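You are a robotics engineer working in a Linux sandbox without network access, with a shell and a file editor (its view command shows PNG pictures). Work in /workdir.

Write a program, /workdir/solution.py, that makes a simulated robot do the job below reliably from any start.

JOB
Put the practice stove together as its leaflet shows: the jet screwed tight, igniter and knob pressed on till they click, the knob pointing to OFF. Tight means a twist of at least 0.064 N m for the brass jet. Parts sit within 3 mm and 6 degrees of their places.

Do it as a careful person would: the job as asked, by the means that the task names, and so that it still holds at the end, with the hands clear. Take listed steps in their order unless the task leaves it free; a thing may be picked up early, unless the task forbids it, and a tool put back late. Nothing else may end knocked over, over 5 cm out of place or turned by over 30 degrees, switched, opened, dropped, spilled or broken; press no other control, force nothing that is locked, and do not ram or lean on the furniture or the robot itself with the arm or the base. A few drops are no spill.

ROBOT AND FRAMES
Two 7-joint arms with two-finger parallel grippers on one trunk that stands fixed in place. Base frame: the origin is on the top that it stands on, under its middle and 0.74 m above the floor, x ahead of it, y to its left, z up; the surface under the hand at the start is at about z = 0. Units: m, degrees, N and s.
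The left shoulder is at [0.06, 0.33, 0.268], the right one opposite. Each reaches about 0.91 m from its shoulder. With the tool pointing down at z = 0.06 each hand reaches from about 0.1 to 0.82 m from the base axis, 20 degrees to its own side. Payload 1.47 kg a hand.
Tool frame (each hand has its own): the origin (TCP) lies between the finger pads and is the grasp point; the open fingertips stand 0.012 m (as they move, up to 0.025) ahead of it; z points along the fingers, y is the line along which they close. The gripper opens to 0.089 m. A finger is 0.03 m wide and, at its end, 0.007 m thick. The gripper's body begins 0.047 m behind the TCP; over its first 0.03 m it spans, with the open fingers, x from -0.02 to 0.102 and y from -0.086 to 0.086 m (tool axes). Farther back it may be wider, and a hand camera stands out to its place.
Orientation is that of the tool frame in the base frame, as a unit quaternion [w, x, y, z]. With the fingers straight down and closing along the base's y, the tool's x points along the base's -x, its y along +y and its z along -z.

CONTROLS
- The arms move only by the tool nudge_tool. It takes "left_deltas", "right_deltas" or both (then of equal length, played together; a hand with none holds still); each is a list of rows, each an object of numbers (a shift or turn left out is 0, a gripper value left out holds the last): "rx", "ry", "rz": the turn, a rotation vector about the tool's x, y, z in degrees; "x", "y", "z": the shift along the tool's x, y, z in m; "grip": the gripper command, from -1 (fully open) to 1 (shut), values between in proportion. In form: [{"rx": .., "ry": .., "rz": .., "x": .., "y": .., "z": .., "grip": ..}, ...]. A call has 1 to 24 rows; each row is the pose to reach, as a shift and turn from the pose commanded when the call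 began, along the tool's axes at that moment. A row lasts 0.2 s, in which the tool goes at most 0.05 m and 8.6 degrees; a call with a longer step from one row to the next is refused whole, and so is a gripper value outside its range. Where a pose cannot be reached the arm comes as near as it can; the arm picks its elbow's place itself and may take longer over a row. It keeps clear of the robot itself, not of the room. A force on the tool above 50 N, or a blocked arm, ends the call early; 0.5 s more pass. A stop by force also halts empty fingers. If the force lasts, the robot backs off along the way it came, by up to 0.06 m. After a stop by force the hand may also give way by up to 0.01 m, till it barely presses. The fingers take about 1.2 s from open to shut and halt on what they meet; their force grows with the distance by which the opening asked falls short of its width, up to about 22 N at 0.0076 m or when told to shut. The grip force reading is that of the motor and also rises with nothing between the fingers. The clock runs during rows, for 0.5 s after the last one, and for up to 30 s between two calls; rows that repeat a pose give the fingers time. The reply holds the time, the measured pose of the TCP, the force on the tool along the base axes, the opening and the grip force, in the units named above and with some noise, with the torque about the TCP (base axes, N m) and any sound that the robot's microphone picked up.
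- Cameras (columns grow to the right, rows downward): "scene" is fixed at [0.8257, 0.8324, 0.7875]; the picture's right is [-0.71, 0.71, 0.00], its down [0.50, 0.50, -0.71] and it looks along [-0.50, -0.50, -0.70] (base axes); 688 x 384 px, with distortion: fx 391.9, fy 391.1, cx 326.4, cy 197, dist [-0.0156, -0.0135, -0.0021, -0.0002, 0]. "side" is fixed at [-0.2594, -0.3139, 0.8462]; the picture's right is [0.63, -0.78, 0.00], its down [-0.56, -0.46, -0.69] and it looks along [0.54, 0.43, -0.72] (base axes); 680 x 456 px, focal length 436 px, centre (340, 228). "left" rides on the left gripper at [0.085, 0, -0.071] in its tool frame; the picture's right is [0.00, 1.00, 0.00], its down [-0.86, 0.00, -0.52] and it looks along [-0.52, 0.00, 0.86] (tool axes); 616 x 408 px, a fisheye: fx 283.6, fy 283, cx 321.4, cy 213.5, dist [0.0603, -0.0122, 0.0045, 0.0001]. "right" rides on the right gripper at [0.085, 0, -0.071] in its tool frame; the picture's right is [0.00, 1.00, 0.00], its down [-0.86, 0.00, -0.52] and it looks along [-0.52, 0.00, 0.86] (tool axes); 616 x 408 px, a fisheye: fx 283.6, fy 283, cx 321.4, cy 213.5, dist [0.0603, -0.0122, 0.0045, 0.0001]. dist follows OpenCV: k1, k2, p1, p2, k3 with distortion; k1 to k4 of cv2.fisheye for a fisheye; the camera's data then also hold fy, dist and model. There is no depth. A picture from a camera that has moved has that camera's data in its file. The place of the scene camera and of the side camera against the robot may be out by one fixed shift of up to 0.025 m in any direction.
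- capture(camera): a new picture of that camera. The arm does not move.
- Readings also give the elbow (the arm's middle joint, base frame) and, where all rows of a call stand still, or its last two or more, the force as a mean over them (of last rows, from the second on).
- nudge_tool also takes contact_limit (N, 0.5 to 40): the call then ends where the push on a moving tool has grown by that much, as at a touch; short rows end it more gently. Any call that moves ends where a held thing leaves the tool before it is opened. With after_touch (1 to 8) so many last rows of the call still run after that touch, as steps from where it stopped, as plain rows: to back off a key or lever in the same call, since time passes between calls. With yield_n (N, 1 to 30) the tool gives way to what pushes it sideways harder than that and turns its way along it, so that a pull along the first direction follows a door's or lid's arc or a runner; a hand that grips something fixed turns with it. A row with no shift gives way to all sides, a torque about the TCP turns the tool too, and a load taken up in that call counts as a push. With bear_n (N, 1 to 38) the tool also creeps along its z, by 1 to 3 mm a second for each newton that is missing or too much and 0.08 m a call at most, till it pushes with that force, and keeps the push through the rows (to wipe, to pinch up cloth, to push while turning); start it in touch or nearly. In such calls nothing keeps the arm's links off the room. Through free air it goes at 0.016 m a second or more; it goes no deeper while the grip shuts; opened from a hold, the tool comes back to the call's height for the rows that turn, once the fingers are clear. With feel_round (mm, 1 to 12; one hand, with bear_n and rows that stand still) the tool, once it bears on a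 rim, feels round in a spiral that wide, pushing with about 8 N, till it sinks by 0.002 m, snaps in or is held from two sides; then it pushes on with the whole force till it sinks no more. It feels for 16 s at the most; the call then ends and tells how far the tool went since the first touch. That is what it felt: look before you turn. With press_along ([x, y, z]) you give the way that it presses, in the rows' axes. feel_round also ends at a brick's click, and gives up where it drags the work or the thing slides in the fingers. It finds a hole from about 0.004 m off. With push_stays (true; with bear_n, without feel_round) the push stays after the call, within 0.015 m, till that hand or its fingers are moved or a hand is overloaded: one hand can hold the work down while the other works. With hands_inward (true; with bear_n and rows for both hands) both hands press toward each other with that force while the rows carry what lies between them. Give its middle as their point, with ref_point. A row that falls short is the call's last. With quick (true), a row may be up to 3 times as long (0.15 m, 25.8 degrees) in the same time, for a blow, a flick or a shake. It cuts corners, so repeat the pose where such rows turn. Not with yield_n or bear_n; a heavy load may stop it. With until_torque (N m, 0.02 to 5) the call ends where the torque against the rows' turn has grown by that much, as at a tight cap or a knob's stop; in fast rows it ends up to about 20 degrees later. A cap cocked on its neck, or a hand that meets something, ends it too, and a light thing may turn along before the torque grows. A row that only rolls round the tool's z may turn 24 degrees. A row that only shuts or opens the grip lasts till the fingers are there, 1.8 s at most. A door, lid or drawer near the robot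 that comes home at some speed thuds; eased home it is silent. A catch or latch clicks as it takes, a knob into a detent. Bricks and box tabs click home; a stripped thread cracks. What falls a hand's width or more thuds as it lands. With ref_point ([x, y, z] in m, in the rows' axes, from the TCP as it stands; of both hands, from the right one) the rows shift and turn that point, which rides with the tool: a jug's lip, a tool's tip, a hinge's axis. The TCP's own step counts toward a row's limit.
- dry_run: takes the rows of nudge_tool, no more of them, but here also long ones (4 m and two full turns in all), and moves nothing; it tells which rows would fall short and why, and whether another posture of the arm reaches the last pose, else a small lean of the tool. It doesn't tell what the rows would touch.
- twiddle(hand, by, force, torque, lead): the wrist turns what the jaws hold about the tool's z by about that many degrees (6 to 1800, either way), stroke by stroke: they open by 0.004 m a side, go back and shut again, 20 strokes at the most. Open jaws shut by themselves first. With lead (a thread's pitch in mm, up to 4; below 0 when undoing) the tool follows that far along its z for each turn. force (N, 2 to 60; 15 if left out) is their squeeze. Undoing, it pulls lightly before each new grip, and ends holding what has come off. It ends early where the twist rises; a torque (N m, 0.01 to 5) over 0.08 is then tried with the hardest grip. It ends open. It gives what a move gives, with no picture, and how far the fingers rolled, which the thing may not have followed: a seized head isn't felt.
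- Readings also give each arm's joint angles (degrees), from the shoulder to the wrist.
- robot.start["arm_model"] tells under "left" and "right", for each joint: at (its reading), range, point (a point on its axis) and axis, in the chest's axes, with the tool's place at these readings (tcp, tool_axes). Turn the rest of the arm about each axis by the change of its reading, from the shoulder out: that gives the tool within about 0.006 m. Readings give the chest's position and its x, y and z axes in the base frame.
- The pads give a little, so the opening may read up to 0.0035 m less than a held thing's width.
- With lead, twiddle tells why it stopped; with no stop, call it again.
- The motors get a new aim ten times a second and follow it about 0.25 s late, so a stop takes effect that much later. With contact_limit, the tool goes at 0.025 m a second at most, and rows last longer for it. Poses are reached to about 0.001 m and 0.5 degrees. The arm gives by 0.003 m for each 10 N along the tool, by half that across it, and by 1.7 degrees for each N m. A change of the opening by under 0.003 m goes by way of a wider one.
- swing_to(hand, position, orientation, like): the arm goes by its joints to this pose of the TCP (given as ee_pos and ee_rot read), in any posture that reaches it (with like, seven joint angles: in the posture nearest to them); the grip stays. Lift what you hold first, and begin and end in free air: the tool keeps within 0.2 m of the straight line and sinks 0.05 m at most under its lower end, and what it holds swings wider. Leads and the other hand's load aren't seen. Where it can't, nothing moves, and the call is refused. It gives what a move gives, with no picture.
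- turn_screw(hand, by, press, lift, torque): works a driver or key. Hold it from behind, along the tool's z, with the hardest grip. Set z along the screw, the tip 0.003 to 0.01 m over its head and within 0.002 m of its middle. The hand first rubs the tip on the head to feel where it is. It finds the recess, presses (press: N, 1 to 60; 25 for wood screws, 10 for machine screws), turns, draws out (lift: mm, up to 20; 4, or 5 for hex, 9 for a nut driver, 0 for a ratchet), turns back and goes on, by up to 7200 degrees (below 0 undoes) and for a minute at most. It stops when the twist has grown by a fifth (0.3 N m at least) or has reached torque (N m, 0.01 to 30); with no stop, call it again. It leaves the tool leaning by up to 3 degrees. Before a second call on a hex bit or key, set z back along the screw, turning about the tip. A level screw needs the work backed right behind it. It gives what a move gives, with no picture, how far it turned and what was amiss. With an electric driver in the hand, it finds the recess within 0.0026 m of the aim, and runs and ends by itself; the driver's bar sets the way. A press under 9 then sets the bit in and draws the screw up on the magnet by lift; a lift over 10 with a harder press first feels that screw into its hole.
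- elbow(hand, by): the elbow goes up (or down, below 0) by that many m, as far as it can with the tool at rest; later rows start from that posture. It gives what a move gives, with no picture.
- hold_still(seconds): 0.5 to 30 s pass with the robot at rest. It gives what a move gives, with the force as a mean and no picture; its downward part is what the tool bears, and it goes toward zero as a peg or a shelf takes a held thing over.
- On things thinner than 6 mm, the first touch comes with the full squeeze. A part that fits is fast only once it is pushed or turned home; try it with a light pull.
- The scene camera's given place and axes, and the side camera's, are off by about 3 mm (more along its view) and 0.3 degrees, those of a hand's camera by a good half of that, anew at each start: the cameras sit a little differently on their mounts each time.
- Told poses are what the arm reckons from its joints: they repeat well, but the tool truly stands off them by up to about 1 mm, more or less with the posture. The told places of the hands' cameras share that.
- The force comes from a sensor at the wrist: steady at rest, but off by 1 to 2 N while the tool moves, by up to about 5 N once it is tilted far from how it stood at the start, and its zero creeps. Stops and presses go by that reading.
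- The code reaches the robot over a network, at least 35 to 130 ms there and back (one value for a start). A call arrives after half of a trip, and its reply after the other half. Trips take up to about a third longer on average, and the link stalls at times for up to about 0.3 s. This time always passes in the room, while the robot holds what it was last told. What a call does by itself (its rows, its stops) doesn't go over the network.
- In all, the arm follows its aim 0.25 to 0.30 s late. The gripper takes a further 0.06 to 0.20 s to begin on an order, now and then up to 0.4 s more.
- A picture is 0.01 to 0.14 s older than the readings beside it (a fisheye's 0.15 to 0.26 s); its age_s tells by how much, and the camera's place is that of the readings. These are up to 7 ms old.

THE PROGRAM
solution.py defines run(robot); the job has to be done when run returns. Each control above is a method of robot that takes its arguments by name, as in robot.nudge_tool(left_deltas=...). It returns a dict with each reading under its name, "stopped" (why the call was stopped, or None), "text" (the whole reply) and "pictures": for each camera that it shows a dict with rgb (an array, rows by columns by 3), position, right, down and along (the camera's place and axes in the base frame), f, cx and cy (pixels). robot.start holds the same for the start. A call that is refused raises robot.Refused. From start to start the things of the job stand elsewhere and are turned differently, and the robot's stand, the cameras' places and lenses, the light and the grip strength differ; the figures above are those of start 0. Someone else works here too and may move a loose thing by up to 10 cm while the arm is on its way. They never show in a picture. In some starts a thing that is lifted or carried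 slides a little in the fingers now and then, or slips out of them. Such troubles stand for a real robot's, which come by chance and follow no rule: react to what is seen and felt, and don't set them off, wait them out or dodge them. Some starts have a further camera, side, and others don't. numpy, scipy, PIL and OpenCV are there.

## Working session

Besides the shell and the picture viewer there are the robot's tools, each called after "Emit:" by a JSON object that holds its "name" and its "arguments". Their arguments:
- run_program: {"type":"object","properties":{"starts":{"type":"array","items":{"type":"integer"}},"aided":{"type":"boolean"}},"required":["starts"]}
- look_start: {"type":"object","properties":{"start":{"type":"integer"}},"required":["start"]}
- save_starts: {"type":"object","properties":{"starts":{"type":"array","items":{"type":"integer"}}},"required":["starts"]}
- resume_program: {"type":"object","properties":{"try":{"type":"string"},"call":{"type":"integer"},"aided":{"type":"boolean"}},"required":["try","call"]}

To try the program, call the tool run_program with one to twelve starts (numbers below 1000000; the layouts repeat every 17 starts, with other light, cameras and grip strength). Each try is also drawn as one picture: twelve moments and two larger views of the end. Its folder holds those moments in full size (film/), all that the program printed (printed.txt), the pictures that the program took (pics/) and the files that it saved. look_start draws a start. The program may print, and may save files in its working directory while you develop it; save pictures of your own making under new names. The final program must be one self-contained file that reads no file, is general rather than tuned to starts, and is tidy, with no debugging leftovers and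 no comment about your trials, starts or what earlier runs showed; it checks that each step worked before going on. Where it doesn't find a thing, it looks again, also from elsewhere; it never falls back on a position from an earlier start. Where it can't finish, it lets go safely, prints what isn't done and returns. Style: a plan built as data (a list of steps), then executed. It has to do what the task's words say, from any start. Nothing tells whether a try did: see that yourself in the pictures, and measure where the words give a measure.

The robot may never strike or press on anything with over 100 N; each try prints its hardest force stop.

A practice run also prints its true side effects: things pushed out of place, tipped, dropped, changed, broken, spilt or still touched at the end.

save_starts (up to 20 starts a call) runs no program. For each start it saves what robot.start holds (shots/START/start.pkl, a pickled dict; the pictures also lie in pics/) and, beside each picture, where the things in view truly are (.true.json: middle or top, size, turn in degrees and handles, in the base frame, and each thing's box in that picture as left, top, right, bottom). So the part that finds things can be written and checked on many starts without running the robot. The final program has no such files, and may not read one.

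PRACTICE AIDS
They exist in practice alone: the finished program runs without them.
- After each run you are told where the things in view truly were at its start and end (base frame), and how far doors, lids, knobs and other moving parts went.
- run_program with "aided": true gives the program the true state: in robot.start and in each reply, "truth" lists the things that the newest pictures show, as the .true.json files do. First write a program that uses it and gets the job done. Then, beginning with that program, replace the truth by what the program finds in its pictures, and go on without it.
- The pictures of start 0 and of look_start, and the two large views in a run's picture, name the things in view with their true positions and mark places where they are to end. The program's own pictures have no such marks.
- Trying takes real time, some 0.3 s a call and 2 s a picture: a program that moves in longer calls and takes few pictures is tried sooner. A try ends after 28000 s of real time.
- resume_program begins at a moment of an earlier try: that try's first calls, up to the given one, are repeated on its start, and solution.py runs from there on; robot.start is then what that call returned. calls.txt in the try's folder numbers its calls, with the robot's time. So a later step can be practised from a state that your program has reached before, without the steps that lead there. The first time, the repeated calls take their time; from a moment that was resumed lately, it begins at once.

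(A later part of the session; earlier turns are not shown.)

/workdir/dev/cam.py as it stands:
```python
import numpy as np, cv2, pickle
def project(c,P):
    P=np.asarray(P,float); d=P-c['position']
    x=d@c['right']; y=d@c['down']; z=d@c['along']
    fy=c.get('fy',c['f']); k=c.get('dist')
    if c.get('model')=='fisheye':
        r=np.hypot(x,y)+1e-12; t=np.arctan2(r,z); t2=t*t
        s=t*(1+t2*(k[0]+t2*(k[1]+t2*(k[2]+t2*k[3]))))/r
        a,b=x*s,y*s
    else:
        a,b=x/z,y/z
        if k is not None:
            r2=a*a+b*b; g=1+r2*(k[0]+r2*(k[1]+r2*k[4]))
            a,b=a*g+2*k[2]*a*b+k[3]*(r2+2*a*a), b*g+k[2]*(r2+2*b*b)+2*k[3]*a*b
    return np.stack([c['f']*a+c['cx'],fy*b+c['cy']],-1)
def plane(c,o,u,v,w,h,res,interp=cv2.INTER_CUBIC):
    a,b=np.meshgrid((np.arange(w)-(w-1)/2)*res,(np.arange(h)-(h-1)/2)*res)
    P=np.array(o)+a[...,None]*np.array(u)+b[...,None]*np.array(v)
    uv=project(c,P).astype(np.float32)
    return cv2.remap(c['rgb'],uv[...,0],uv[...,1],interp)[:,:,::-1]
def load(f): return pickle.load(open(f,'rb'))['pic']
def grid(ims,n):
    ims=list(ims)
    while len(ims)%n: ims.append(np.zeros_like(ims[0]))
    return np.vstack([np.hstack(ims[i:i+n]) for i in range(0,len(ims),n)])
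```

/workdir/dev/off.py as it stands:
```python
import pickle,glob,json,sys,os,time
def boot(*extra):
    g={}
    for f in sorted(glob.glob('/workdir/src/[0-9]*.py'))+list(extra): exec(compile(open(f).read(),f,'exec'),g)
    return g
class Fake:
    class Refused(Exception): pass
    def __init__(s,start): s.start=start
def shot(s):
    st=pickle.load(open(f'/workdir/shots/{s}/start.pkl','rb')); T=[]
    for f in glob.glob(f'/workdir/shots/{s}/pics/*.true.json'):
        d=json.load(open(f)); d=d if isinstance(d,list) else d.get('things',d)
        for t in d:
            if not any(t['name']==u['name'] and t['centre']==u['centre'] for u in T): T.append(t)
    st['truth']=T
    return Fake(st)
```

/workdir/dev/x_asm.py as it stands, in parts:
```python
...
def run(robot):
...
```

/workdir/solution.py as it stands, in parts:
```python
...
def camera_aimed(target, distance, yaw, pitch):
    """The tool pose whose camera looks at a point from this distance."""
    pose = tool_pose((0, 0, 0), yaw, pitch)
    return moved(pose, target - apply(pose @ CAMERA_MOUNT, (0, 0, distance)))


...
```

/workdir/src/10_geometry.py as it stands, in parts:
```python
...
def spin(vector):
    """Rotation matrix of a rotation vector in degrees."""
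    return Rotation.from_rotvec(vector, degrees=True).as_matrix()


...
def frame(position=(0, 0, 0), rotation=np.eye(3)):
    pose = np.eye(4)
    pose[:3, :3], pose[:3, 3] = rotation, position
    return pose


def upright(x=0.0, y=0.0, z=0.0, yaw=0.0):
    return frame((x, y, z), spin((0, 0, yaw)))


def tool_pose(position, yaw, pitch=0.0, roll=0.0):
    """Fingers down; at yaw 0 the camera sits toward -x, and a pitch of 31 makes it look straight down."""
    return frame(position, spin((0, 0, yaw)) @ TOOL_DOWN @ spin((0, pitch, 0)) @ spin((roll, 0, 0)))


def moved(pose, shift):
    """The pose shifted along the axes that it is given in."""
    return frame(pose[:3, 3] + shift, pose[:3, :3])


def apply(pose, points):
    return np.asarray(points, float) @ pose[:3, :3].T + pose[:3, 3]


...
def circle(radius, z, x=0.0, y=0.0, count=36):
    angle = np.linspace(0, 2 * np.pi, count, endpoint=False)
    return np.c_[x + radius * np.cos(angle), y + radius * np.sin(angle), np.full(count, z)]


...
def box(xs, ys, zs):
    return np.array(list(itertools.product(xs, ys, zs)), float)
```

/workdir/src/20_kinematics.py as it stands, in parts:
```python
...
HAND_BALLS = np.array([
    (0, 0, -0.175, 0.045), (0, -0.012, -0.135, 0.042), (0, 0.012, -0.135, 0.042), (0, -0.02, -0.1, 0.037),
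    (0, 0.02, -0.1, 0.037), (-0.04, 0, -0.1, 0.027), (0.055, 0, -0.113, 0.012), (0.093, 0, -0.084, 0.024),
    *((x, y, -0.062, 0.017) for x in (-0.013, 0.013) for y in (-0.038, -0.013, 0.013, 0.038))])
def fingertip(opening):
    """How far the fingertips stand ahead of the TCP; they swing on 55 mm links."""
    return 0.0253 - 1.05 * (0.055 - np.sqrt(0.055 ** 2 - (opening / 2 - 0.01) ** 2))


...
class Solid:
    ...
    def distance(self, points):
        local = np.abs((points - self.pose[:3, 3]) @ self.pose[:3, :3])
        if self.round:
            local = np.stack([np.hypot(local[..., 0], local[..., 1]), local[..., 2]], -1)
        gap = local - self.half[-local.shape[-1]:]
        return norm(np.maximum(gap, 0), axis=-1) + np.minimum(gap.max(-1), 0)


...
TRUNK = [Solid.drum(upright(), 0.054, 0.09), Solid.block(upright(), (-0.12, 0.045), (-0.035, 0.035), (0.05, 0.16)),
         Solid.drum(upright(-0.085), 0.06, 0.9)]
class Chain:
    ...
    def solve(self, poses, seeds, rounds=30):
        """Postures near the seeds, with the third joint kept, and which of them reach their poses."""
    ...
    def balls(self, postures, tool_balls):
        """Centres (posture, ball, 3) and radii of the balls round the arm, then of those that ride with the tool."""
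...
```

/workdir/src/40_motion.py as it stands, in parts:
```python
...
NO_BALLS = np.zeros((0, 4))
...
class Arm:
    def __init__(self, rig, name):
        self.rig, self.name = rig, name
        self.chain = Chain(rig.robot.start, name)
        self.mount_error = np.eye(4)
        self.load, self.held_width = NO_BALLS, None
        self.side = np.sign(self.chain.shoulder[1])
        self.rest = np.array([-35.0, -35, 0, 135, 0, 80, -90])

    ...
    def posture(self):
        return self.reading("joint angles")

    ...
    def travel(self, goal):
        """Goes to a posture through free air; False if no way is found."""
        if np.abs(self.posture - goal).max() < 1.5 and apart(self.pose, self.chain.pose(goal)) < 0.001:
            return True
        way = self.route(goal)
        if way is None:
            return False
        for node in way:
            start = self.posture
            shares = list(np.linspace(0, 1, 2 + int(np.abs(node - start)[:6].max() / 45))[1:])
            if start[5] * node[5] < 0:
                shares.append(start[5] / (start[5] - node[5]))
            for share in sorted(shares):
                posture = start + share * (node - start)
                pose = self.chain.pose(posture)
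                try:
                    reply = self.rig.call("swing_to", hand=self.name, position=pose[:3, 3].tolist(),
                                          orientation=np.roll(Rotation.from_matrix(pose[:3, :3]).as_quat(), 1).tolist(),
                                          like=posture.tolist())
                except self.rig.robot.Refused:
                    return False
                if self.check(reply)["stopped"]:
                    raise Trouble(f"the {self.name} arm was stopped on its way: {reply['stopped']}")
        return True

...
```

```bash
cd /workdir; for s in 5 16 15 9; do echo == $s; grep -v 'F0\|near\|opening\|{' runs/015_start$s/log.txt | sed -e 's/T \[[^]]*\] open/o/; s/| stopped in row.*by as mu[a-z]* |/|hit/; s/  */ /g; s/feel part at\(.*\) | stopped[^|]*|/feel\1/; s/; the commanded.*//' | cut -c1-230; done; cat runs/015_start15/calls.txt | tail -12
```

```text
== 5
igniter right cost 1.04 clock 1.2
 off [ 1.5657 -2.3213 0. ]
 touch part at [54.1 -2.5 10.3] F [0.7 0.6 0.4] o 0.0127 |hit []
 feel [53.4 -0.1 -0.6] F [-0.2 1.6 0.5] o 0.0127 ['the right tool went since the first touch: [-0.0009, 0.0026, -0.0108]', 'heard: snap']
 stopped in row 2 (right hand): it sank and bears again, or is held from two sides
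 truth done [53. 0. 0.] -60.0 0 [0.07, 0.104]
jet right cost 0.31 clock 54.1
 off [0.1953 2.7932 0. ]
 touch part at [0.6 3.4 9.4] F [0.3 0.3 0.3] o 0.014 |hit []
 feel [-0.1 0.1 3.7] F [1.3 0.7 1.1] o 0.014 ['the right tool went since the first touch: [-0.0008, -0.0038, -0.0057]']
 stopped in row 2 (right hand): it sank and bears again, or is held from two sides
 twiddle part at [-0.1 -0. 0.6] F [0.4 0.1 0. ] o 0.0224 | | ['fingers rolled: 720.0', 'strokes: 5']
 twiddle part at [ 0.3 0. -0.7] F [0. 0.6 0.1] o 0.0227 | the twist at the wrist rose to the torque asked for | ['fingers rolled: 362.0', 'strokes: 5']
 truth done [0. 0. 0.] 150.0 0 [0.07, 0.086]
drip left cost 0.00 clock 183.6
 off [-1.9096 2.0478 0. ]
 touch part at [-2.1 1.8 3.1] F [-0.1 -0.2 -0.5] o 0.0027 |hit []
 feel [ 0.1 -1.3 -1.5] F [-0.5 -0.2 1.1] o 0.0027 ['the left tool went since the first touch: [0.0027, 0.0032, -0.0027]']
 stopped in row 2 (left hand): it sank and bears again, or is held from two sides
 truth done [1. 0. 0.] -153.0 0 [0.07, 0.084]
cup left cost 0.00 clock 239.6
 off [ 2.7168 -0.6774 0. ]
 touch part at [ 2.6 -1.4 11.1] F [ 0.3 -1.2 0.4] o 0.0275 |hit []
 feel [ 0.3 -1.2 1.8] F [ 0.1 -1.2 -1.4] o 0.0275 ['the left tool went since the first touch: [-0.0019, -0.0015, -0.0093]']
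 stopped in row 2 (left hand): it sank and bears again, or is held from two sides
 truth done [ 1.0096 -1.3664 0. ] -87.0 0 [0.07, 0.106]
flame left cost 0.23 clock 286.4
 off [ 1.606 -2.2936 0. ]
 touch part at [ 0.8 -1.9 19.6] F [-0.2 0.1 -2.2] o 0.0192 |hit []
 feel part at [-1.3 0.7 19. ] F [0.7 2.1 4.8] o 0.0192 | | ['the left tool went since the first touch: [-0.003, 0.0025, -0.0008]']
 None
 truth done [-1. 1. 18.] -147.0 0 [0.088, 0.106]
cover left cost 0.00 clock 348.2
 off [-2.1449 1.7998 0. ]
 touch part at [-1.1 1.6 31.2] F [-0.4 0.2 -1.4] o 0.0275 | | []
 truth done [-1. 2. 30.] 0.0 0 [0.1, 0.111]
crown right cost 0.12 clock 391.3
 off [ 1.1833 -2.5377 0. ]
 touch part at [ 1.8 -2.5 40.5] F [-0.1 0.7 -0.3] o 0.04 |hit []
 feel [-0.4 0.1 29. ] F [0. 0.6 0.1] o 0.04 ['the right tool went since the first touch: [-0.0022, 0.0021, -0.0116]']
 stopped in row 2 (right hand): it sank and bears again, or is held from two sides
 truth done [ 0. 0. 29.] 60.0 0 [0.099, 0.121]
cap right cost 0.00 clock 442.9
 off [2.614 1.0034 0. ]
 touch part at [ 2. 1.1 50.9] F [-0.3 0.1 0.4] o 0.0429 |hit []
 feel [ 0.6 -0. 45. ] F [-0.3 0.3 0.1] o 0.0429 ['the right tool went since the first touch: [-0.0015, -0.0006, -0.0059]']
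 stopped in row 2 (right hand): it sank and bears again, or is held from two sides
 truth done [ 0. 0. 45.] 90.0 0 [0.115, 0.128]
prong0 left cost 0.11 clock 490.1
 off [-1.0489 2.5961 0. ]
 touch part at [77.2 82. 22.3] F [-0.4 0.1 -1.6] o 0.01 |hit []
 feel [78. 77.2 -2. ] F [-0.1 0.7 -1.7] o 0.01 ['the left tool went since the first touch: [0.0012, -0.0034, -0.024]']
 stopped in row 2 (left hand): it sank and bears again, or is held from two sides
 truth done [78.2132 78.2132 -1. ] 45.0 1 [0.069, 0.144]
prong1 right cost 0.11 clock 545.3
 off [-2.7791 -0.3412 0. ]
 touch part at [-82.2 78.9 22.7] F [ 0.1 0.1 -1.1] o 0.01 |hit []
 feel [-77.8 78.6 -1.7] F [-0.4 0.6 1.1] o 0.01 ['the right tool went since the first touch: [0.0035, -0.0001, -0.024]']
 stopped in row 2 (right hand): it sank and bears again, or is held from two sides
 truth done [-77.2132 78.2132 -3. ] 135.0 3 [0.067, 0.145]
prong2 right cost 0.11 clock 597.1
 off [ 1.8736 -2.0808 0. ]
 touch part at [-77.8 -81.9 22.2] F [ 0.2 0. -1.5] o 0.01 |hit []
 feel [-77.3 -77.4 -2. ] F [-0.4 0.1 0.5] o 0.01 ['the right tool went since the first touch: [-0.0001, 0.0027, -0.0239]']
 stopped in row 2 (right hand): it sank and bears again, or is held from two sides
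 truth done [-78.2132 -78.2132 -2. ] -135.0 2 [0.068, 0.145]
prong3 right cost 0.00 clock 642.8
 off [2.5961 1.0489 0. ]
 touch part at [ 81.9 -77.9 21.9] F [-0.3 0.5 0.5] o 0.01 |hit []
 feel [ 77.9 -77.1 -2.3] F [-0.3 0.3 0.7] o 0.01 ['the right tool went since the first touch: [-0.0049, 0.001, -0.0241]']
 stopped in row 2 (right hand): it sank and bears again, or is held from two sides
 truth done [ 78.2132 -78.2132 -3. ] -45.0 3 [0.067, 0.145]
trouble knob no plan
== 16
igniter right cost 1.49 clock 1.2
 off [-0.9116 2.6475 0. ]
 touch part at [53.6 2.9 10.8] F [-0.1 0.1 0.6] o 0.0129 |hit []
 feel [53.3 0.4 0. ] F [0.1 0. 1.8] o 0.0129 ['the right tool went since the first touch: [-0.0009, -0.0033, -0.0105]']
 stopped in row 2 (right hand): it sank and bears again, or is held from two sides
 truth done [53. -0. 1.] -56.0 0 [0.071, 0.105]
jet left cost 0.66 clock 53.1
moved!
jet left cost 0.29 clock 75.8
 off [-0.2927 2.7847 0. ]
 touch part at [-0.4 2.9 9. ] F [-0.1 0.2 0.7] o 0.0141 |hit []
 feel [-1.2 -0. 3.6] F [0.6 0.2 1.1] o 0.0141 ['the left tool went since the first touch: [-0.0011, -0.0026, -0.0056]']
 stopped in row 2 (left hand): it sank and bears again, or is held from two sides
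 twiddle part at [-0.1 -0.5 0.9] F [-0.2 -0.1 0.3] o 0.0226 | | ['fingers rolled: 720.0', 'strokes: 6']
 twiddle part at [-0.3 -0.6 -1. ] F [-0.3 -0.1 -0.2] o 0.0226 | the twist at the wrist rose to the torque asked for | ['fingers rolled: 353.0', 'strokes: 5']
 truth done [ 0. -0. 0.] 120.0 0 [0.07, 0.086]
drip left cost 0.00 clock 206.8
 off [-2.7388 0.5822 0. ]
 touch part at [-2.5 -0.2 3.4] F [-0.1 -0.3 0.2] o 0.0022 |hit []
 feel [-1.1 0. -1.1] F [-0.4 -0.8 2. ] o 0.0022 ['the left tool went since the first touch: [-0.0006, 0.0012, -0.0016]']
 stopped in row 2 (left hand): it sank and bears again, or is held from two sides
 truth done [ 0. -0. 0.] -34.0 0 [0.07, 0.084]
cup right cost 0.00 clock 260.5
 off [ 2.7932 -0.1953 0. ]
 touch part at [ 3.6 -0.3 10.4] F [ 0.3 -0.4 -0.2] o 0.0281 |hit []
 feel [1.2 1.2 0.1] F [-0.1 -0.8 0.7] o 0.0281 ['the right tool went since the first touch: [-0.0021, 0.0017, -0.0101]']
 stopped in row 2 (right hand): it sank and bears again, or is held from two sides
 truth done [1. 1. 0.] -90.0 0 [0.07, 0.106]
flame left cost 1.48 clock 315.1
 off [-2.1449 -1.7998 0. ]
 touch part at [-2.2 -0.6 24.3] F [ 0.1 -0.1 -1.9] o 0.0192 |hit []
 feel [ 1.1 2.5 19.4] F [ 0.2 -1.4 -1.1] o 0.0192 ['the left tool went since the first touch: [0.0012, 0.0038, -0.0046]']
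 stopped in row 2 (left hand): it sank and bears again, or is held from two sides
 truth done [ 1. 2. 18.] -61.0 0 [0.088, 0.106]
cover right cost 0.00 clock 375.3
 off [ 2.4249 -1.4 0. ]
 touch part at [ 0.9 -1.9 36.8] F [0.4 0.1 0.2] o 0.0278 |hit []
 feel [ 1.9 2.4 30.6] F [0.2 0.2 0.3] o 0.0278 ['the right tool went since the first touch: [0.001, 0.0041, -0.0062]']
 stopped in row 2 (right hand): it sank and bears again, or is held from two sides
 truth done [ 2. 1. 30.] -180.0 0 [0.1, 0.111]
crown left cost 0.11 clock 432.4
 off [ 2.7046 -0.7247 0. ]
 touch part at [ 2.5 -0.2 29. ] F [-0.5 -0.2 0.1] o 0.04 |hit []
 feel part at [ 2.8 -1.5 28.2] F [-2.9 0.4 4.4] o 0.04 | | ['the left tool went since the first touch: [0.0001, -0.0013, -0.0008]']
 None
 truth done [ 2. -0. 29.] 119.0 0 [0.099, 0.121]
cap left cost 0.55 clock 499.6
 off [ 0.2927 -2.7847 0. ]
 touch part at [ 1.1 -3.4 51. ] F [-0.3 0. 0.9] o 0.0429 |hit []
 feel [ 1.5 -0.5 45.2] F [-0.6 -0.1 0.5] o 0.0429 ['the left tool went since the first touch: [0.0002, 0.0035, -0.0059]']
 stopped in row 2 (left hand): it sank and bears again, or is held from two sides
 truth done [ 3. -1. 45.] -30.0 0 [0.115, 0.128]
prong0 right cost 1.14 clock 547.2
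 off [-2.5961 -1.0489 0. ]
 touch part at [78.1 78.2 9.2] F [ 1.8 1.8 -2.2] o 0.01 |hit []
 feel part at [79.1 77.8 -2.5] F [-2.9 3.2 3.4] o 0.01 | | ['the right tool went since the first touch: [0.0033, -0.0003, 0.0]']
 None
 truth done [78.2132 77.2132 -4. ] 45.0 3 [0.066, 0.145]
prong1 right cost 0.14 clock 611.1
 off [-1.9096 -2.0478 0. ]
 touch part at [-81.7 78.1 22.5] F [ 0.4 0. -1.8] o 0.01 |hit []
 feel [-78.3 79.8 -1.9] F [ 0.2 -0.4 0.4] o 0.01 ['the right tool went since the first touch: [0.0025, 0.0015, -0.024]']
 stopped in row 2 (right hand): it sank and bears again, or is held from two sides
 truth done [-77.2132 78.2132 -4. ] 135.0 3 [0.066, 0.145]
prong2 right cost 0.13 clock 654.3
 off [ 2.3483 -1.525 0. ]
 touch part at [-75.9 -80.6 21.9] F [-0.1 -0.5 0.8] o 0.01 |hit []
 feel [-78. -77.4 -1.5] F [-0.2 -0.2 0.2] o 0.01 ['the right tool went since the first touch: [0.0007, 0.0044, -0.024]']
 stopped in row 2 (right hand): it sank and bears again, or is held from two sides
 truth done [-78.2132 -78.2132 -4. ] -135.0 3 [0.066, 0.145]
prong3 right cost 0.00 clock 703.3
 off [-2.4723 1.3145 0. ]
 touch part at [ 77.5 -78.1 15.8] F [ 0.8 -0.6 -2. ] o 0.01 |hit []
 feel part at [ 78.9 -78.9 -2.1] F [-0.8 3.6 3.4] o 0.01 | | ['the right tool went since the first touch: [0.002, -0.0021, -0.0001]']
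 None
 truth done [ 78.2132 -78.2132 -4. ] -45.0 3 [0.066, 0.145]
knob left cost 0.00 clock 763.5
 off [2.663 0.8652 0. ]
 touch part at [ 4. -148.7 15.8] F [ 0. -0.2 0.2] o 0.0129 |hit []
 feel [ -1.1 -150.8 2.7] F [-0.5 -1.1 0.7] o 0.0129 ['the left tool went since the first touch: [-0.0054, -0.001, -0.013]', 'heard: snap']
 stopped in row 2 (left hand): it sank and bears again, or is held from two sides
 truth done [ 0. -150. 2.] -90.0 0 [0.072, 0.099]
== 15
igniter left cost 0.10 clock 1.2
 off [-1.837 -2.1132 0. ]
 touch part at [50.9 -2.1 10.7] F [ 0.2 -0.1 0.5] o 0.0128 |hit []
 feel [54.8 0.4 -1.1] F [ 1.1 -1.1 0.4] o 0.0128 ['the left tool went since the first touch: [0.0037, 0.0033, -0.0115]', 'heard: snap']
 stopped in row 2 (left hand): it sank and bears again, or is held from two sides
 truth done [53. 0. 0.] -128.0 0 [0.07, 0.104]
jet left cost 0.20 clock 56.7
 off [-2.176 1.7621 0. ]
 touch part at [-2.3 1.9 8.7] F [-0.1 0.2 0.7] o 0.014 |hit []
 feel [-1.1 -1. 2.7] F [ 0.8 -0.6 0.3] o 0.014 ['the left tool went since the first touch: [0.0008, -0.0026, -0.0056]']
 stopped in row 2 (left hand): it sank and bears again, or is held from two sides
 twiddle part at [ 0.6 -0.1 0.6] F [ 0.2 0. -0.4] o 0.0224 | | ['fingers rolled: 720.0', 'strokes: 5']
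 twiddle part at [ 0.7 0.2 -1.1] F [ 0.1 0.1 -0.1] o 0.0228 | the twist at the wrist rose to the torque asked for | ['fingers rolled: 359.0', 'strokes: 5']
 truth done [0. 0. 0.] 60.0 0 [0.07, 0.086]
drip left cost 0.00 clock 192.9
 off [ 1.7239 -2.2064 0. ]
 touch part at [ 1.8 -2.7 2.5] F [0.2 0.2 0.7] o 0.0044 |hit []
 feel [-0.5 1. -1.4] F [ 0.1 -0.4 0.5] o 0.0044 ['the left tool went since the first touch: [-0.0028, 0.0023, -0.0042]']
 stopped in row 2 (left hand): it sank and bears again, or is held from two sides
 truth done [1. 1. 0.] -89.0 0 [0.07, 0.084]
cup right cost 0.00 clock 252.5
 off [ 2.0142 -1.945 0. ]
 touch part at [ 1.4 -1.5 10.2] F [-0.2 0.5 -0.3] o 0.0276 |hit []
 feel [-0. -0.8 0.1] F [-0.7 -0.2 -0.3] o 0.0276 ['the right tool went since the first touch: [-0.0015, 0.0011, -0.0102]']
 stopped in row 2 (right hand): it sank and bears again, or is held from two sides
 truth done [ 0. -1. 0.] -90.0 0 [0.07, 0.106]
flame left cost 0.39 clock 304.1
trouble the part slipped out of the fingers
== 9
igniter right cost 0.58 clock 1.2
 off [2.6475 0.9116 0. ]
 touch part at [55.4 1. 9.9] F [-0.4 0.3 0.7] o 0.0128 |hit []
 feel [60.6 -1.4 2.6] F [-0.2 -0.3 1.3] o 0.0128 ['the right tool went since the first touch: [0.0046, -0.0031, -0.0071]']
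 stopped in row 2 (right hand): it sank and bears again, or is held from two sides
 truth done [60. -2. 3.] 36.0 7 [0.073, 0.109]
trouble jet no plan
174 317.9 s nudge_tool
175 318.8 s nudge_tool
176 319.7 s nudge_tool
177 320.9 s hold_still
178 321.0 s capture
179 322.5 s nudge_tool
180 324.9 s nudge_tool
181 326.1 s hold_still
182 326.2 s capture
183 328.6 s swing_to
184 331.1 s swing_to
185 334.8 s swing_to
```

```bash
cd /workdir; cat > src/30_camera.py <<'E'
# ---------------------------------------------------------------- pictures

CAMERA_MOUNT = frame((0.085, 0, -0.071), np.array([[0, 1, 0], [-0.8555, 0, -0.5178], [-0.5178, 0, 0.8555]]).T)
TABLE_COLOUR = np.array([0.76, 1.0, 0.835])

# Which pixels may belong to a material, from their lightness and their shares of red and of blue against green.
COLOURS = {
    "table": lambda light, red, blue: (red < 0.88) & (blue > 0.66) & (blue < 0.97) & (light > 0.2),
    "brass": lambda light, red, blue: (blue < 0.62) & (red > 0.75) & (red < 1.7) & (light > 0.12),
    "wood": lambda light, red, blue: (red > 1.11) & (red < 1.7) & (blue > 0.5) & (blue < 0.85),
    "red": lambda light, red, blue: red > 1.5,
    "black": lambda light, red, blue: (red > 0.88) & (red < 1.2) & (blue > 0.8) & (light < 0.62) | (light < 0.2),
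    "grey": lambda light, red, blue: (red > 0.88) & (red < 1.12) & (blue > 0.8) | (light < 0.2),
    "white": lambda light, red, blue: (red > 0.88) & (red < 1.12) & (blue > 0.8) & (light > 0.55),
}
# Weights of red, green and blue that make a thing stand out against what lies round it.
TONES = {"dark": (-0.33, -0.34, -0.33), "light": (0.33, 0.34, 0.33), "brass": (1.0, 0.0, -1.0),
         "red": (1.0, -1.0, 0.0), "not green": (1.5, -2.5, 1.0)}


def camera_aimed(target, distance, yaw, pitch):
    """The tool pose whose camera looks at a point from this distance."""
    pose = tool_pose((0, 0, 0), yaw, pitch)
    return moved(pose, target - apply(pose @ CAMERA_MOUNT, (0, 0, distance)))


def finger_shape(opening):
    """Convex pieces that hold the two fingers, in the tool frame."""
    tip, side = fingertip(opening), opening / 2
    knuckle = np.interp(opening, (0, 0.045, 0.089), (0.044, 0.064, 0.078))
    pieces = [box((-0.015, 0.015), (side, side + 0.007), (tip - 0.05, tip)),
              box((-0.016, 0.016), (side + 0.002, side + 0.0135), (tip - 0.05, tip - 0.016)),
              np.vstack([box((-0.017, 0.017), (side + 0.003, side + 0.022), (tip - 0.06, tip - 0.038)),
                         box((-0.015, 0.015), (knuckle + 0.01,), (-0.085, -0.04))])]
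    return pieces + [piece * (1, -1, 1) for piece in pieces]


class View:
    """One picture of a hand's fisheye camera, with its colours set against the table's."""

    def __init__(self, picture, arm):
        self.arm = arm
        axes = np.array([picture["right"], picture["down"], picture["along"]]).T
        self.told = frame(picture["position"], Rotation.from_matrix(axes).as_matrix())
        self.tool, self.opening = arm.pose, arm.opening
        self.robot_balls = [each.chain.balls(each.posture[None], HAND_BALLS if each is not arm else NO_BALLS)
                            for each in arm.rig.arms]
        self.focal, self.centre = np.array([picture["f"], picture["fy"]]), np.array([picture["cx"], picture["cy"]])
        self.bend = np.array([picture["dist"][3], 0, picture["dist"][2], 0, picture["dist"][1], 0,
                              picture["dist"][0], 0, 1, 0])
        rgb = picture["rgb"].astype(np.float32)
        self.size = rgb.shape[:2]
        sample = rgb[::4, ::4].reshape(-1, 3)
        green = sample[(sample[:, 0] < 0.9 * sample[:, 1]) & (sample[:, 2] < 0.92 * sample[:, 1]) & (sample[:, 1] > 30)]
        if len(green) > 1500 or arm.balance is None:
            arm.balance = TABLE_COLOUR / np.median(green if len(green) else sample, axis=0)
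        self.rgb = rgb * arm.balance.astype(np.float32)
        self.masks = {}

    @property
    def pose(self):
        return self.told @ self.arm.mount_error

    def pixels(self, points):
        """Where points of the camera's frame appear."""
        across = norm(points[..., :2], axis=-1, keepdims=True) + 1e-12
        angle = np.minimum(np.arctan2(across, points[..., 2:]), 1.7)
        return self.centre + self.focal * points[..., :2] / across * np.polyval(self.bend, angle)

    def project(self, points):
        return self.pixels(apply(inv(self.pose), points))

    def rays(self, pixels):
        """Directions in the base frame."""
        flat = (pixels - self.centre) / self.focal
        radius = norm(flat, axis=-1, keepdims=True) + 1e-12
        angles = np.linspace(0, 1.7, 300)
        angle = np.interp(radius, np.polyval(self.bend, angles), angles)
        return np.concatenate([flat / radius * np.sin(angle), np.cos(angle)], -1) @ self.pose[:3, :3].T

    def at_height(self, pixels, height):
        rays, eye = self.rays(pixels), self.pose[:3, 3]
        return eye + rays * (height - eye[2]) / np.minimum(rays[..., 2:], -1e-3)

    def read(self, mask, pixels, outside=False):
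        """The mask's values at these pixels."""
        column, row = np.rint(pixels[..., 0]).astype(int), np.rint(pixels[..., 1]).astype(int)
        inside = (column >= 0) & (row >= 0) & (column < self.size[1]) & (row < self.size[0])
        return np.where(inside, mask[row * inside, column * inside], outside)

    def colour(self, name):
        if name not in self.masks:
            red, green, blue = cv2.split(cv2.GaussianBlur(self.rgb, (0, 0), 0.8) + 0.01)
            self.masks[name] = COLOURS[name](green, red / green, blue / green)
        return self.masks[name]

    def outline(self, points, spacing):
        """Even samples round a convex body given in the camera's frame, as weights of its corners."""
        ahead = (points / norm(points, axis=1, keepdims=True)).mean(0)
        across = np.cross(ahead, (0, 1, 0.01))
        flat = points @ np.c_[across, np.cross(ahead, across)] / np.maximum(points @ ahead, 1e-4)[:, None]
        first = cv2.convexHull(flat.astype(np.float32), returnPoints=False)[:, 0]
        second = np.roll(first, -1)
        lengths = norm(self.pixels(points[second]) - self.pixels(points[first]), axis=1) + 1e-9
        ends = np.cumsum(lengths)
        along = np.linspace(0, ends[-1], max(24, int(ends[-1] / spacing)), endpoint=False)
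        side = np.searchsorted(ends, along, side="right")
        return first[side], second[side], 1 - (ends[side] - along)[:, None] / lengths[side, None]

    def polygon(self, points, pose):
        points = apply(inv(self.pose) @ pose, points)
        first, second, share = self.outline(points, 2)
        return self.pixels(points[first] * (1 - share) + points[second] * share)

    def fill(self, bodies, pose, grow=0):
        """The pixels that convex bodies cover."""
        mask = np.zeros(self.size, np.uint8)
        for body in bodies:
            cv2.fillPoly(mask, [np.rint(self.polygon(body, pose) * 8).astype(np.int32)], 1, shift=3)
        if grow:
            mask = cv2.dilate(mask, cv2.getStructuringElement(cv2.MORPH_ELLIPSE, (2 * grow + 1, 2 * grow + 1)))
        return mask.astype(bool)

    def blind(self):
        """The pixels that show the gripper or the lens's dark border."""
        if "blind" not in self.masks:
            row, column = np.indices(self.size)
            border = (np.hypot(column - self.centre[0], row - self.centre[1]) > 318) | (row > 378)
            self.masks["blind"] = border | self.fill(finger_shape(self.opening), self.tool,
                                                     2 if self.arm.calibrated else 8)
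        return self.masks["blind"]

    def covered(self, solids, margin=0.003):
        """The pixels that are blind or show the robot or one of these solids."""
        row, column = np.indices(self.size)[:, 1::3, 1::3]
        rays, eye = self.rays(np.stack([column, row], -1)), self.pose[:3, 3]
        hit = np.zeros(row.shape, bool)
        for solid in [*TRUNK, *solids]:
            start, way = apply(inv(solid.pose), eye), rays @ solid.pose[:3, :3] + 1e-12
            near, far = np.sort([(sign * (np.array(solid.half) + margin) - start) / way for sign in (-1, 1)], axis=0)
            hit |= np.maximum(near.max(-1), 0) < far.min(-1)
        for (centres,), radii in self.robot_balls:
            hit |= (rays @ (centres - eye).T > np.sqrt(np.maximum(norm(centres - eye, axis=1) ** 2 - radii ** 2, 0))).any(-1)
        return self.blind() | cv2.resize(hit.astype(np.uint8), self.size[::-1], interpolation=cv2.INTER_NEAREST).astype(bool)

    def edges(self, pixels, normals, tone, reach):
        """How far out along each normal the strongest edge lies, and its strength."""
        steps = np.arange(-reach - 1, reach + 1.01, 0.25)
        profile = 0
        for aside in (-0.7, 0, 0.7):
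            spots = ((pixels + aside * normals[:, ::-1] * (1, -1))[:, None]
                     + steps[:, None] * normals[:, None]).astype(np.float32)
            profile = profile + cv2.remap(self.rgb, spots[..., 0], spots[..., 1], cv2.INTER_CUBIC) / 3
        slope = 4 * ndimage.gaussian_filter1d(profile, 2.5, axis=1, order=1, mode="nearest")[:, 3:-3]
        slope = norm(slope, axis=2) / 1.7 if tone == "any" else -slope @ TONES[tone]
        before, peak, after = slope[:, :-2], slope[:, 1:-1], slope[:, 2:]
        best = (np.arange(len(slope)), np.where((peak >= before) & (peak >= after), peak, 0).argmax(1))
        before, peak, after = before[best], peak[best], after[best]
        offset = 0.125 * np.clip((before - after) / np.minimum(before - 2 * peak + after, -1e-9), -2, 2)
        return steps[4:-4][best[1]] + offset, peak * (peak >= before) * (peak >= after)


# ---------------------------------------------------------------- fitting shapes to pictures

@dataclass
class Piece:
    """A convex piece of a thing; its outline is an edge in the picture where no solid piece covers it."""
    points: np.ndarray
    tone: str = None
    solid: bool = True
    lowest: float = -1.0


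@dataclass
class Fit:
    pose: np.ndarray
    support: float
    count: int


def nudged(change):
    return frame(change[:3], spin(change[3:6]))


def edge_samples(view, pieces, seen_as, hidden, reach):
    """Points on the pieces' outlines (in their own frame), with their normals and their edges in the picture."""
    pose = view.pose @ seen_as
    covers = [cv2.erode(view.fill([piece.points], pose).astype(np.uint8), None).astype(bool)
              if piece.solid and len(pieces) > 1 else None for piece in pieces]
    found = []
    for piece in pieces:
        corners = apply(seen_as, piece.points)
        if piece.tone is None or corners[:, 2].min() < 0.01:
            continue
        first, second, share = view.outline(corners, 2.5)
        points = piece.points[first] * (1 - share) + piece.points[second] * share
        pixels = view.pixels(apply(seen_as, points))
        normals = view.pixels(apply(seen_as, points + 0.01 * (piece.points[second] - piece.points[first]))) - pixels
        normals = normals[:, ::-1] * (1, -1) / (norm(normals, axis=1, keepdims=True) + 1e-12)
        normals *= np.sign(((pixels - pixels.mean(0)) * normals).sum())
        keep = (points[:, 2] > piece.lowest) & ~view.read(hidden, pixels + 2 * normals, True)
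        keep &= ~view.read(hidden, pixels - normals, True)
        for other, cover in zip(pieces, covers):
            if piece.solid and cover is not None and other is not piece:
                keep &= ~view.read(cover, pixels + 2 * normals)
        if keep.any():
            offset, strength = view.edges(pixels[keep], normals[keep], piece.tone, reach)
            found.append((points[keep], normals[keep], pixels[keep] + offset[:, None] * normals[keep], strength))
    if not found:
        return np.zeros((0, 3)), np.zeros((0, 2)), np.zeros((0, 2)), np.zeros(0)
    return [np.concatenate(column) for column in zip(*found)]


def solve_outlines(views, pieces, seen_as, spread, reach, hidden=None):
    """The changes that lay the pieces' outlines on the pictures' edges, the share that fits, and their count.

    seen_as(changes) gives the thing's pose in each camera's frame; spread is how large each change is likely to be."""
    hidden = hidden or [view.blind() for view in views]
    spread, scaled = np.r_[spread, 0.3], np.zeros(len(spread) + 1)
    for reach in (*np.geomspace(reach, 2, 4), 2):
        samples = [edge_samples(view, pieces, pose, mask, reach)
                   for view, pose, mask in zip(views, seen_as(scaled * spread), hidden)]
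        trust = np.clip(np.concatenate([sample[3] for sample in samples]) / 0.03 - 0.5, 0, 1)

        def misses(trial):
            return np.concatenate([((view.pixels(apply(pose, points)) - edge) * normals).sum(1) + trial[-1] * spread[-1]
                                   for view, pose, (points, normals, edge, _)
                                   in zip(views, seen_as(trial * spread), samples)])

        miss = misses(scaled)
        slope = np.array([misses(scaled + 0.01 * unit) - miss for unit in np.eye(len(scaled))]).T / 0.01
        step = np.zeros(len(scaled))
        for width in np.geomspace(reach, 0.2 * reach, 10):
            weight = trust / (1 + ((miss + slope @ step) / width) ** 2)
            step = -np.linalg.solve(slope.T @ (slope * weight[:, None]) + np.eye(len(scaled)),
                                    slope.T @ (weight * miss) + scaled)
        scaled += step
    fitting = (np.abs(misses(scaled)) < 0.8) & (trust > 0.3)
    return (scaled * spread)[:-1], fitting.sum() / max(len(fitting), 1), len(fitting)


def fit(views, pieces, pose, spread, reach=5, hidden=None):
    """Refines a thing's pose. spread holds the likely shifts (m) and turns (degrees) along its own axes."""
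    change, support, count = solve_outlines(
        views, pieces, lambda change: [inv(view.pose) @ pose @ nudged(change) for view in views], spread, reach, hidden)
    return Fit(pose @ nudged(change), support, count)


E
python3 - <<'E'
s=open('/workdir/src/40_motion.py').read()
s=s.replace("        self.mount_error = np.eye(4)\n","        self.mount_error, self.calibrated, self.balance = np.eye(4), False, None\n")
open('/workdir/src/40_motion.py','w').write(s)
E
cd dev; cat >> off.py <<'E'
class Run:
    def __init__(s,g,run):
        s.g=g; s.dir='/workdir/runs/'+run
        n=int(run.split('start')[1])
        s.robot=Fake(pickle.load(open(s.dir+'/start.pkl','rb'))) if os.path.exists(s.dir+'/start.pkl') else shot(n%17)
        s.rig=g['Rig'](s.robot)
    def has(s,f): return os.path.exists(f'{s.dir}/{f}.pkl')
    def view(s,f):
        d=pickle.load(open(f'{s.dir}/{f}.pkl','rb')); s.rig.now.update(d['r'])
        arm=[a for a in s.rig.arms if a.name==d['arm']][0]
        v=s.g['View'](d['pic'],arm); v.raw=d['pic']['rgb']; v.r=d['r']; v.tag=f
        return v
def overlay(g,v,pieces,pose,size=300,hidden=None,pad=30,full=False,gain=1.3,text=''):
    import cv2,numpy as np
    S=4; im=cv2.convertScaleAbs(cv2.resize(np.ascontiguousarray(v.raw[:,:,::-1]),None,fx=S,fy=S,interpolation=cv2.INTER_CUBIC),alpha=gain)
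    T=np.linalg.inv(v.pose)@pose
    P,n,e,st=g['edge_samples'](v,pieces,T,v.blind() if hidden is None else hidden,2)
    U=v.pixels(g['apply'](T,P)); ok=(np.abs(((U-e)*n).sum(1))<0.8)&(st>0.024)
    U=(U+.5)*S
    for u,o in zip(U,ok): cv2.circle(im,tuple(u.astype(int)),2 if full else 1,(255,255,0) if o else (0,0,255),-1)
    if full: return cv2.resize(im,(size,int(size*408/616)),interpolation=cv2.INTER_AREA)
    if not len(U): U=(v.project(pose[:3,3])[None]+.5)*S
    mid=(U.min(0)+U.max(0))/2; sz=int((U.max(0)-U.min(0)).max()+pad*2)
    im=cv2.resize(cv2.getRectSubPix(im,(sz,sz),tuple(map(float,mid))),(size,size),interpolation=cv2.INTER_AREA)
    cv2.putText(im,text or v.tag,(3,12),0,0.4,(0,255,255),1)
    return im
E
cat > p1.py <<'E'
from off import *
from cam import grid
g=boot(); globals().update(g); np.set_printoptions(precision=2,suppress=True,linewidth=200)
def stove(R=.112,a=.01435,b=.00835,h=.0234,tx=.0215,tl=.0075,tw=.004,ty=-.15):
    P=[Piece(apply(upright(yaw=45+90*k),box((R-a,R+a),(-b,b),(0,h))),'dark',lowest=0.004) for k in range(4)]
    return P+[Piece(np.array([(tx,ty,0),(tx+tl,ty+tw,0),(tx+tl,ty-tw,0)]),'red')]
ims=[]
for d in sorted(glob.glob('/workdir/runs/010_*')):
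    r=Run(g,os.path.basename(d)); t=[t for t in r.robot.start['truth'] if t['name']=='practice stove'][0]
    S=upright(t['centre'][0],t['centre'][1]+.0555,.07)
    for a in r.rig.arms:
        V=[r.view(f'cal_{a.name}{k}') for k in range(4)]; t0=time.time()
        ch,sup,n=solve_outlines(V,stove(),lambda c:[inv(v.told@nudged(c[6:]))@S@nudged(c) for v in V],[.004,.004,1e-5,.1,.1,2,.002,.002,.002,.2,.2,.2],10)
        a.mount_error=nudged(ch[6:]); a.calibrated=True; S2=S@nudged(ch)
        print(d[-2:],a.name[0],'stove',ch[:3]*1000,ch[3:6],'cam',ch[6:9]*1000,ch[9:12],'%.2f'%sup,n,'%.1fs'%(time.time()-t0),end=' ')
        for v in V:
            v.masks.pop('blind'); f=fit([v],stove(),S2,[.002,.002,.002,.3,.3,.3],3); print((inv(S2)@f.pose)[:3,3].round(4)*1000,end='')
        print()
        if len(ims)<4:
            for v in V:
                v.raw=v.raw.copy(); b=v.blind(); v.raw[b^ndimage.binary_erosion(b)]=(255,0,255)
                ims.append(overlay(g,v,stove(),S2,800,full=True))
cv2.imwrite('../v/sv.png',grid(ims,2))
E
python3 p1.py
```

```text
17 l stove [ 0.94  0.03 -0.  ] [ 0.02 -0.05  0.05] cam [ 0.31  0.79 -0.52] [-0.05  0.11  0.06] 0.98 547 0.1s [-0.1 -0.1 -0.2][ 0.   0.1 -0.1][ 0.1 -0.   0.2][-0.  0.  0.]
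17 r stove [0.62 0.1  0.  ] [0.05 0.01 0.09] cam [ 0.71 -0.86  1.39] [-0.12  0.08  0.04] 0.97 557 0.1s [ 0.1  0.1 -0.3][ 0.  -0.1  0.1][-0.   0.  -0.2][-0.  -0.   0.1]
18 l stove [0.01 1.4  0.  ] [ 0.08  0.03 -0.23] cam [1.04 0.1  2.62] [-0.12 -0.1  -0.08] 0.95 484 0.1s [-0.1 -0.1 -0.4][0.  0.2 0.1][ 0.2 -0.3 -0.1][0.  0.  0.1]
18 r stove [-0.25 -0.16 -0.  ] [-0.05  0.03 -0.06] cam [ 0.39 -0.31 -1.35] [-0.16 -0.05 -0.04] 0.96 517 0.1s [ 0.   0.1 -0.1][ 0.  -0.1  0.1][-0.1 -0.  -0.2][ 0. -0.  0.]
19 l stove [-0.43  0.61  0.  ] [ 0.02 -0.07 -0.18] cam [-0.01  1.77  1.58] [-0.21  0.1   0.06] 0.95 523 0.1s [-0.1 -0.1  0.2][ 0.  0. -0.][-0.1  0.  -0.2][-0.   0.   0.1]
19 r stove [-0.6   0.32  0.  ] [0.02 0.02 0.14] cam [ 0.86 -0.61  0.5 ] [-0.04  0.17  0.09] 0.99 539 0.1s [ 0.1  0.1 -0.2][-0.  -0.1 -0. ][ 0.  -0.1 -0.1][-0.   0.1  0.1]
20 l stove [-0.61  0.37 -0.  ] [-0.02  0.01 -0.2 ] cam [-0.22 -0.05 -3.35] [-0.15 -0.07 -0.04] 0.99 534 0.1s [ 0.1  0.  -0.2][-0.  -0.  -0.1][ 0.2  0.1 -0.4][-0.2 -0.   0.2]
20 r stove [-0.35 -0.5   0.  ] [-0.09 -0.01 -0.11] cam [-2.23  0.64  0.73] [-0.26  0.1   0.1 ] 0.99 531 0.1s [ 0.1  0.  -0.2][-0.  -0.1  0.1][-0.2  0.1 -0. ][0.1 0.  0.1]
21 l stove [ 0.96 -0.49  0.  ] [-0.02  0.04  0.03] cam [2.03 0.25 1.35] [-0.19 -0.03 -0.06] 0.98 530 0.1s [ 0.   0.  -0.2][ 0.  -0.  -0.1][ 0.   0.1 -0.1][-0.1 -0.   0.1]
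21 r stove [-0.13 -0.17  0.  ] [ 0.01  0.05 -0.1 ] cam [ 1.32 -1.13  4.46] [-0.4   0.15  0.06] 0.98 536 0.1s [ 0.   0.  -0.2][ 0.  -0.   0.2][-0.1 -0.1 -0.4][0.  0.  0.1]
22 l stove [-0.4  -0.92 -0.  ] [ 0.05 -0.05 -0.15] cam [ 1.82 -0.48 -0.57] [-0.08  0.04 -0.01] 0.98 527 0.1s [ 0.1 -0.  -0.1][-0.1 -0.1  0. ][ 0.  -0.1 -0.4][-0.1  0.1  0. ]
22 r stove [0.41 0.19 0.  ] [ 0.07 -0.01 -0.22] cam [-0.93  0.07  1.56] [-0.18  0.17  0.12] 0.99 538 0.1s [ 0.   0.1 -0.2][ 0.1 -0.1 -0.1][-0.   0.1 -0.2][ 0.  -0.1  0.3]
23 l stove [ 0.61  0.64 -0.  ] [ 0.03 -0.02 -0.09] cam [ 0.37 -0.54 -2.93] [-0.14  0.03  0.01] 0.98 542 0.1s [0.1 0.  0. ][-0.1 -0.1 -0.4][-0.   0.1 -0.2][-0.1  0.   0.1]
23 r stove [ 1.11 -0.05 -0.  ] [ 0.03 -0.01 -0.03] cam [-0.44  0.53 -0.13] [0.14 0.22 0.14] 0.98 542 0.1s [ 0.1  0.1 -0.5][-0.  -0.2  0. ][-0.  -0.2 -0. ][-0.1  0.2  0.2]
24 l stove [-0.42  0.1  -0.  ] [-0.03 -0.03 -0.11] cam [0.63 0.94 0.  ] [-0.03 -0.05 -0.04] 0.98 520 0.1s [ 0.1  0.1 -0. ][ 0.  -0.2 -0.5][-0.1 -0.1 -0.2][-0.1  0.1  0.1]
24 r stove [-0.01  0.58 -0.  ] [-0.03 -0.    0.07] cam [ 1.08  0.51 -1.48] [-0.16  0.11  0.05] 0.98 504 0.1s [-0.   0.  -0.2][-0.  0. -0.][-0.  -0.1 -0.4][ 0.  -0.   0.1]
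25 l stove [-0.12 -0.03 -0.  ] [ 0.01  0.01 -0.  ] cam [-0.05 -0.2  -0.37] [-0.08  0.04  0.03] 0.98 524 0.1s [-0.  -0.  -0.1][-0.   0.  -0.3][-0.  -0.  -0.1][0.  0.1 0.2]
25 r stove [-1.25  0.78  0.  ] [ 0.04  0.09 -0.2 ] cam [-0.11 -0.62  1.08] [-0.15 -0.03 -0.01] 0.97 563 0.1s [-0.1  0.  -0.2][ 0.1 -0.1 -0.2][-0.1 -0.2 -0.1][ 0.  -0.1  0.2]
27 l stove [0.12 0.12 0.  ] [-0.   -0.09  0.01] cam [0.94 0.19 1.99] [-0.31  0.01 -0.01] 0.96 509 0.1s [-0.   0.  -0.1][ 0.1 -0.  -0.2][ 0.1 -0.1 -0.4][-0.1  0.   0.1]
27 r stove [-0.81  1.06 -0.  ] [-0.    0.01  0.3 ] cam [ 1.61  1.26 -0.91] [-0.03 -0.07 -0.07] 0.98 496 0.1s [0.  0.1 0.1][ 0.  -0.1 -0.1][ 0.  -0.  -0.1][-0.  -0.   0.1]
28 l stove [ 0.96 -0.04  0.  ] [ 0.03 -0.07 -0.15] cam [-0.53 -0.54  1.97] [-0.25  0.01  0.01] 0.95 551 0.1s [ 0.2  0.  -0.5][-0.1 -0.1 -0.2][-0.1  0.1 -0.1][0.  0.  0.1]
28 r stove [0.43 0.07 0.  ] [-0.01  0.01 -0.12] cam [ 0.29 -1.77  0.79] [-0.06  0.13  0.07] 0.99 560 0.1s [ 0.2  0.  -0.2][-0.  -0.1  0.1][-0.1  0.1  0. ][-0.   0.   0.1]
31 l stove [-0.28 -0.58 -0.  ] [ 0.01  0.01 -0.07] cam [-1.09 -2.28 -1.68] [0.04 0.15 0.11] 0.99 550 0.1s [ 0.   0.  -0.2][-0.  -0.  -0.4][-0.  0.  0.][0.  0.  0.2]
31 r stove [-0.64 -0.29  0.  ] [-0.01  0.    0.45] cam [ 1.02 -1.95  3.73] [0.01 0.09 0.04] 0.99 522 0.1s [ 0.   0.1 -0. ][-0.  -0.1 -0.1][-0.1 -0.1 -0.2][ 0.  -0.   0.2]
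```

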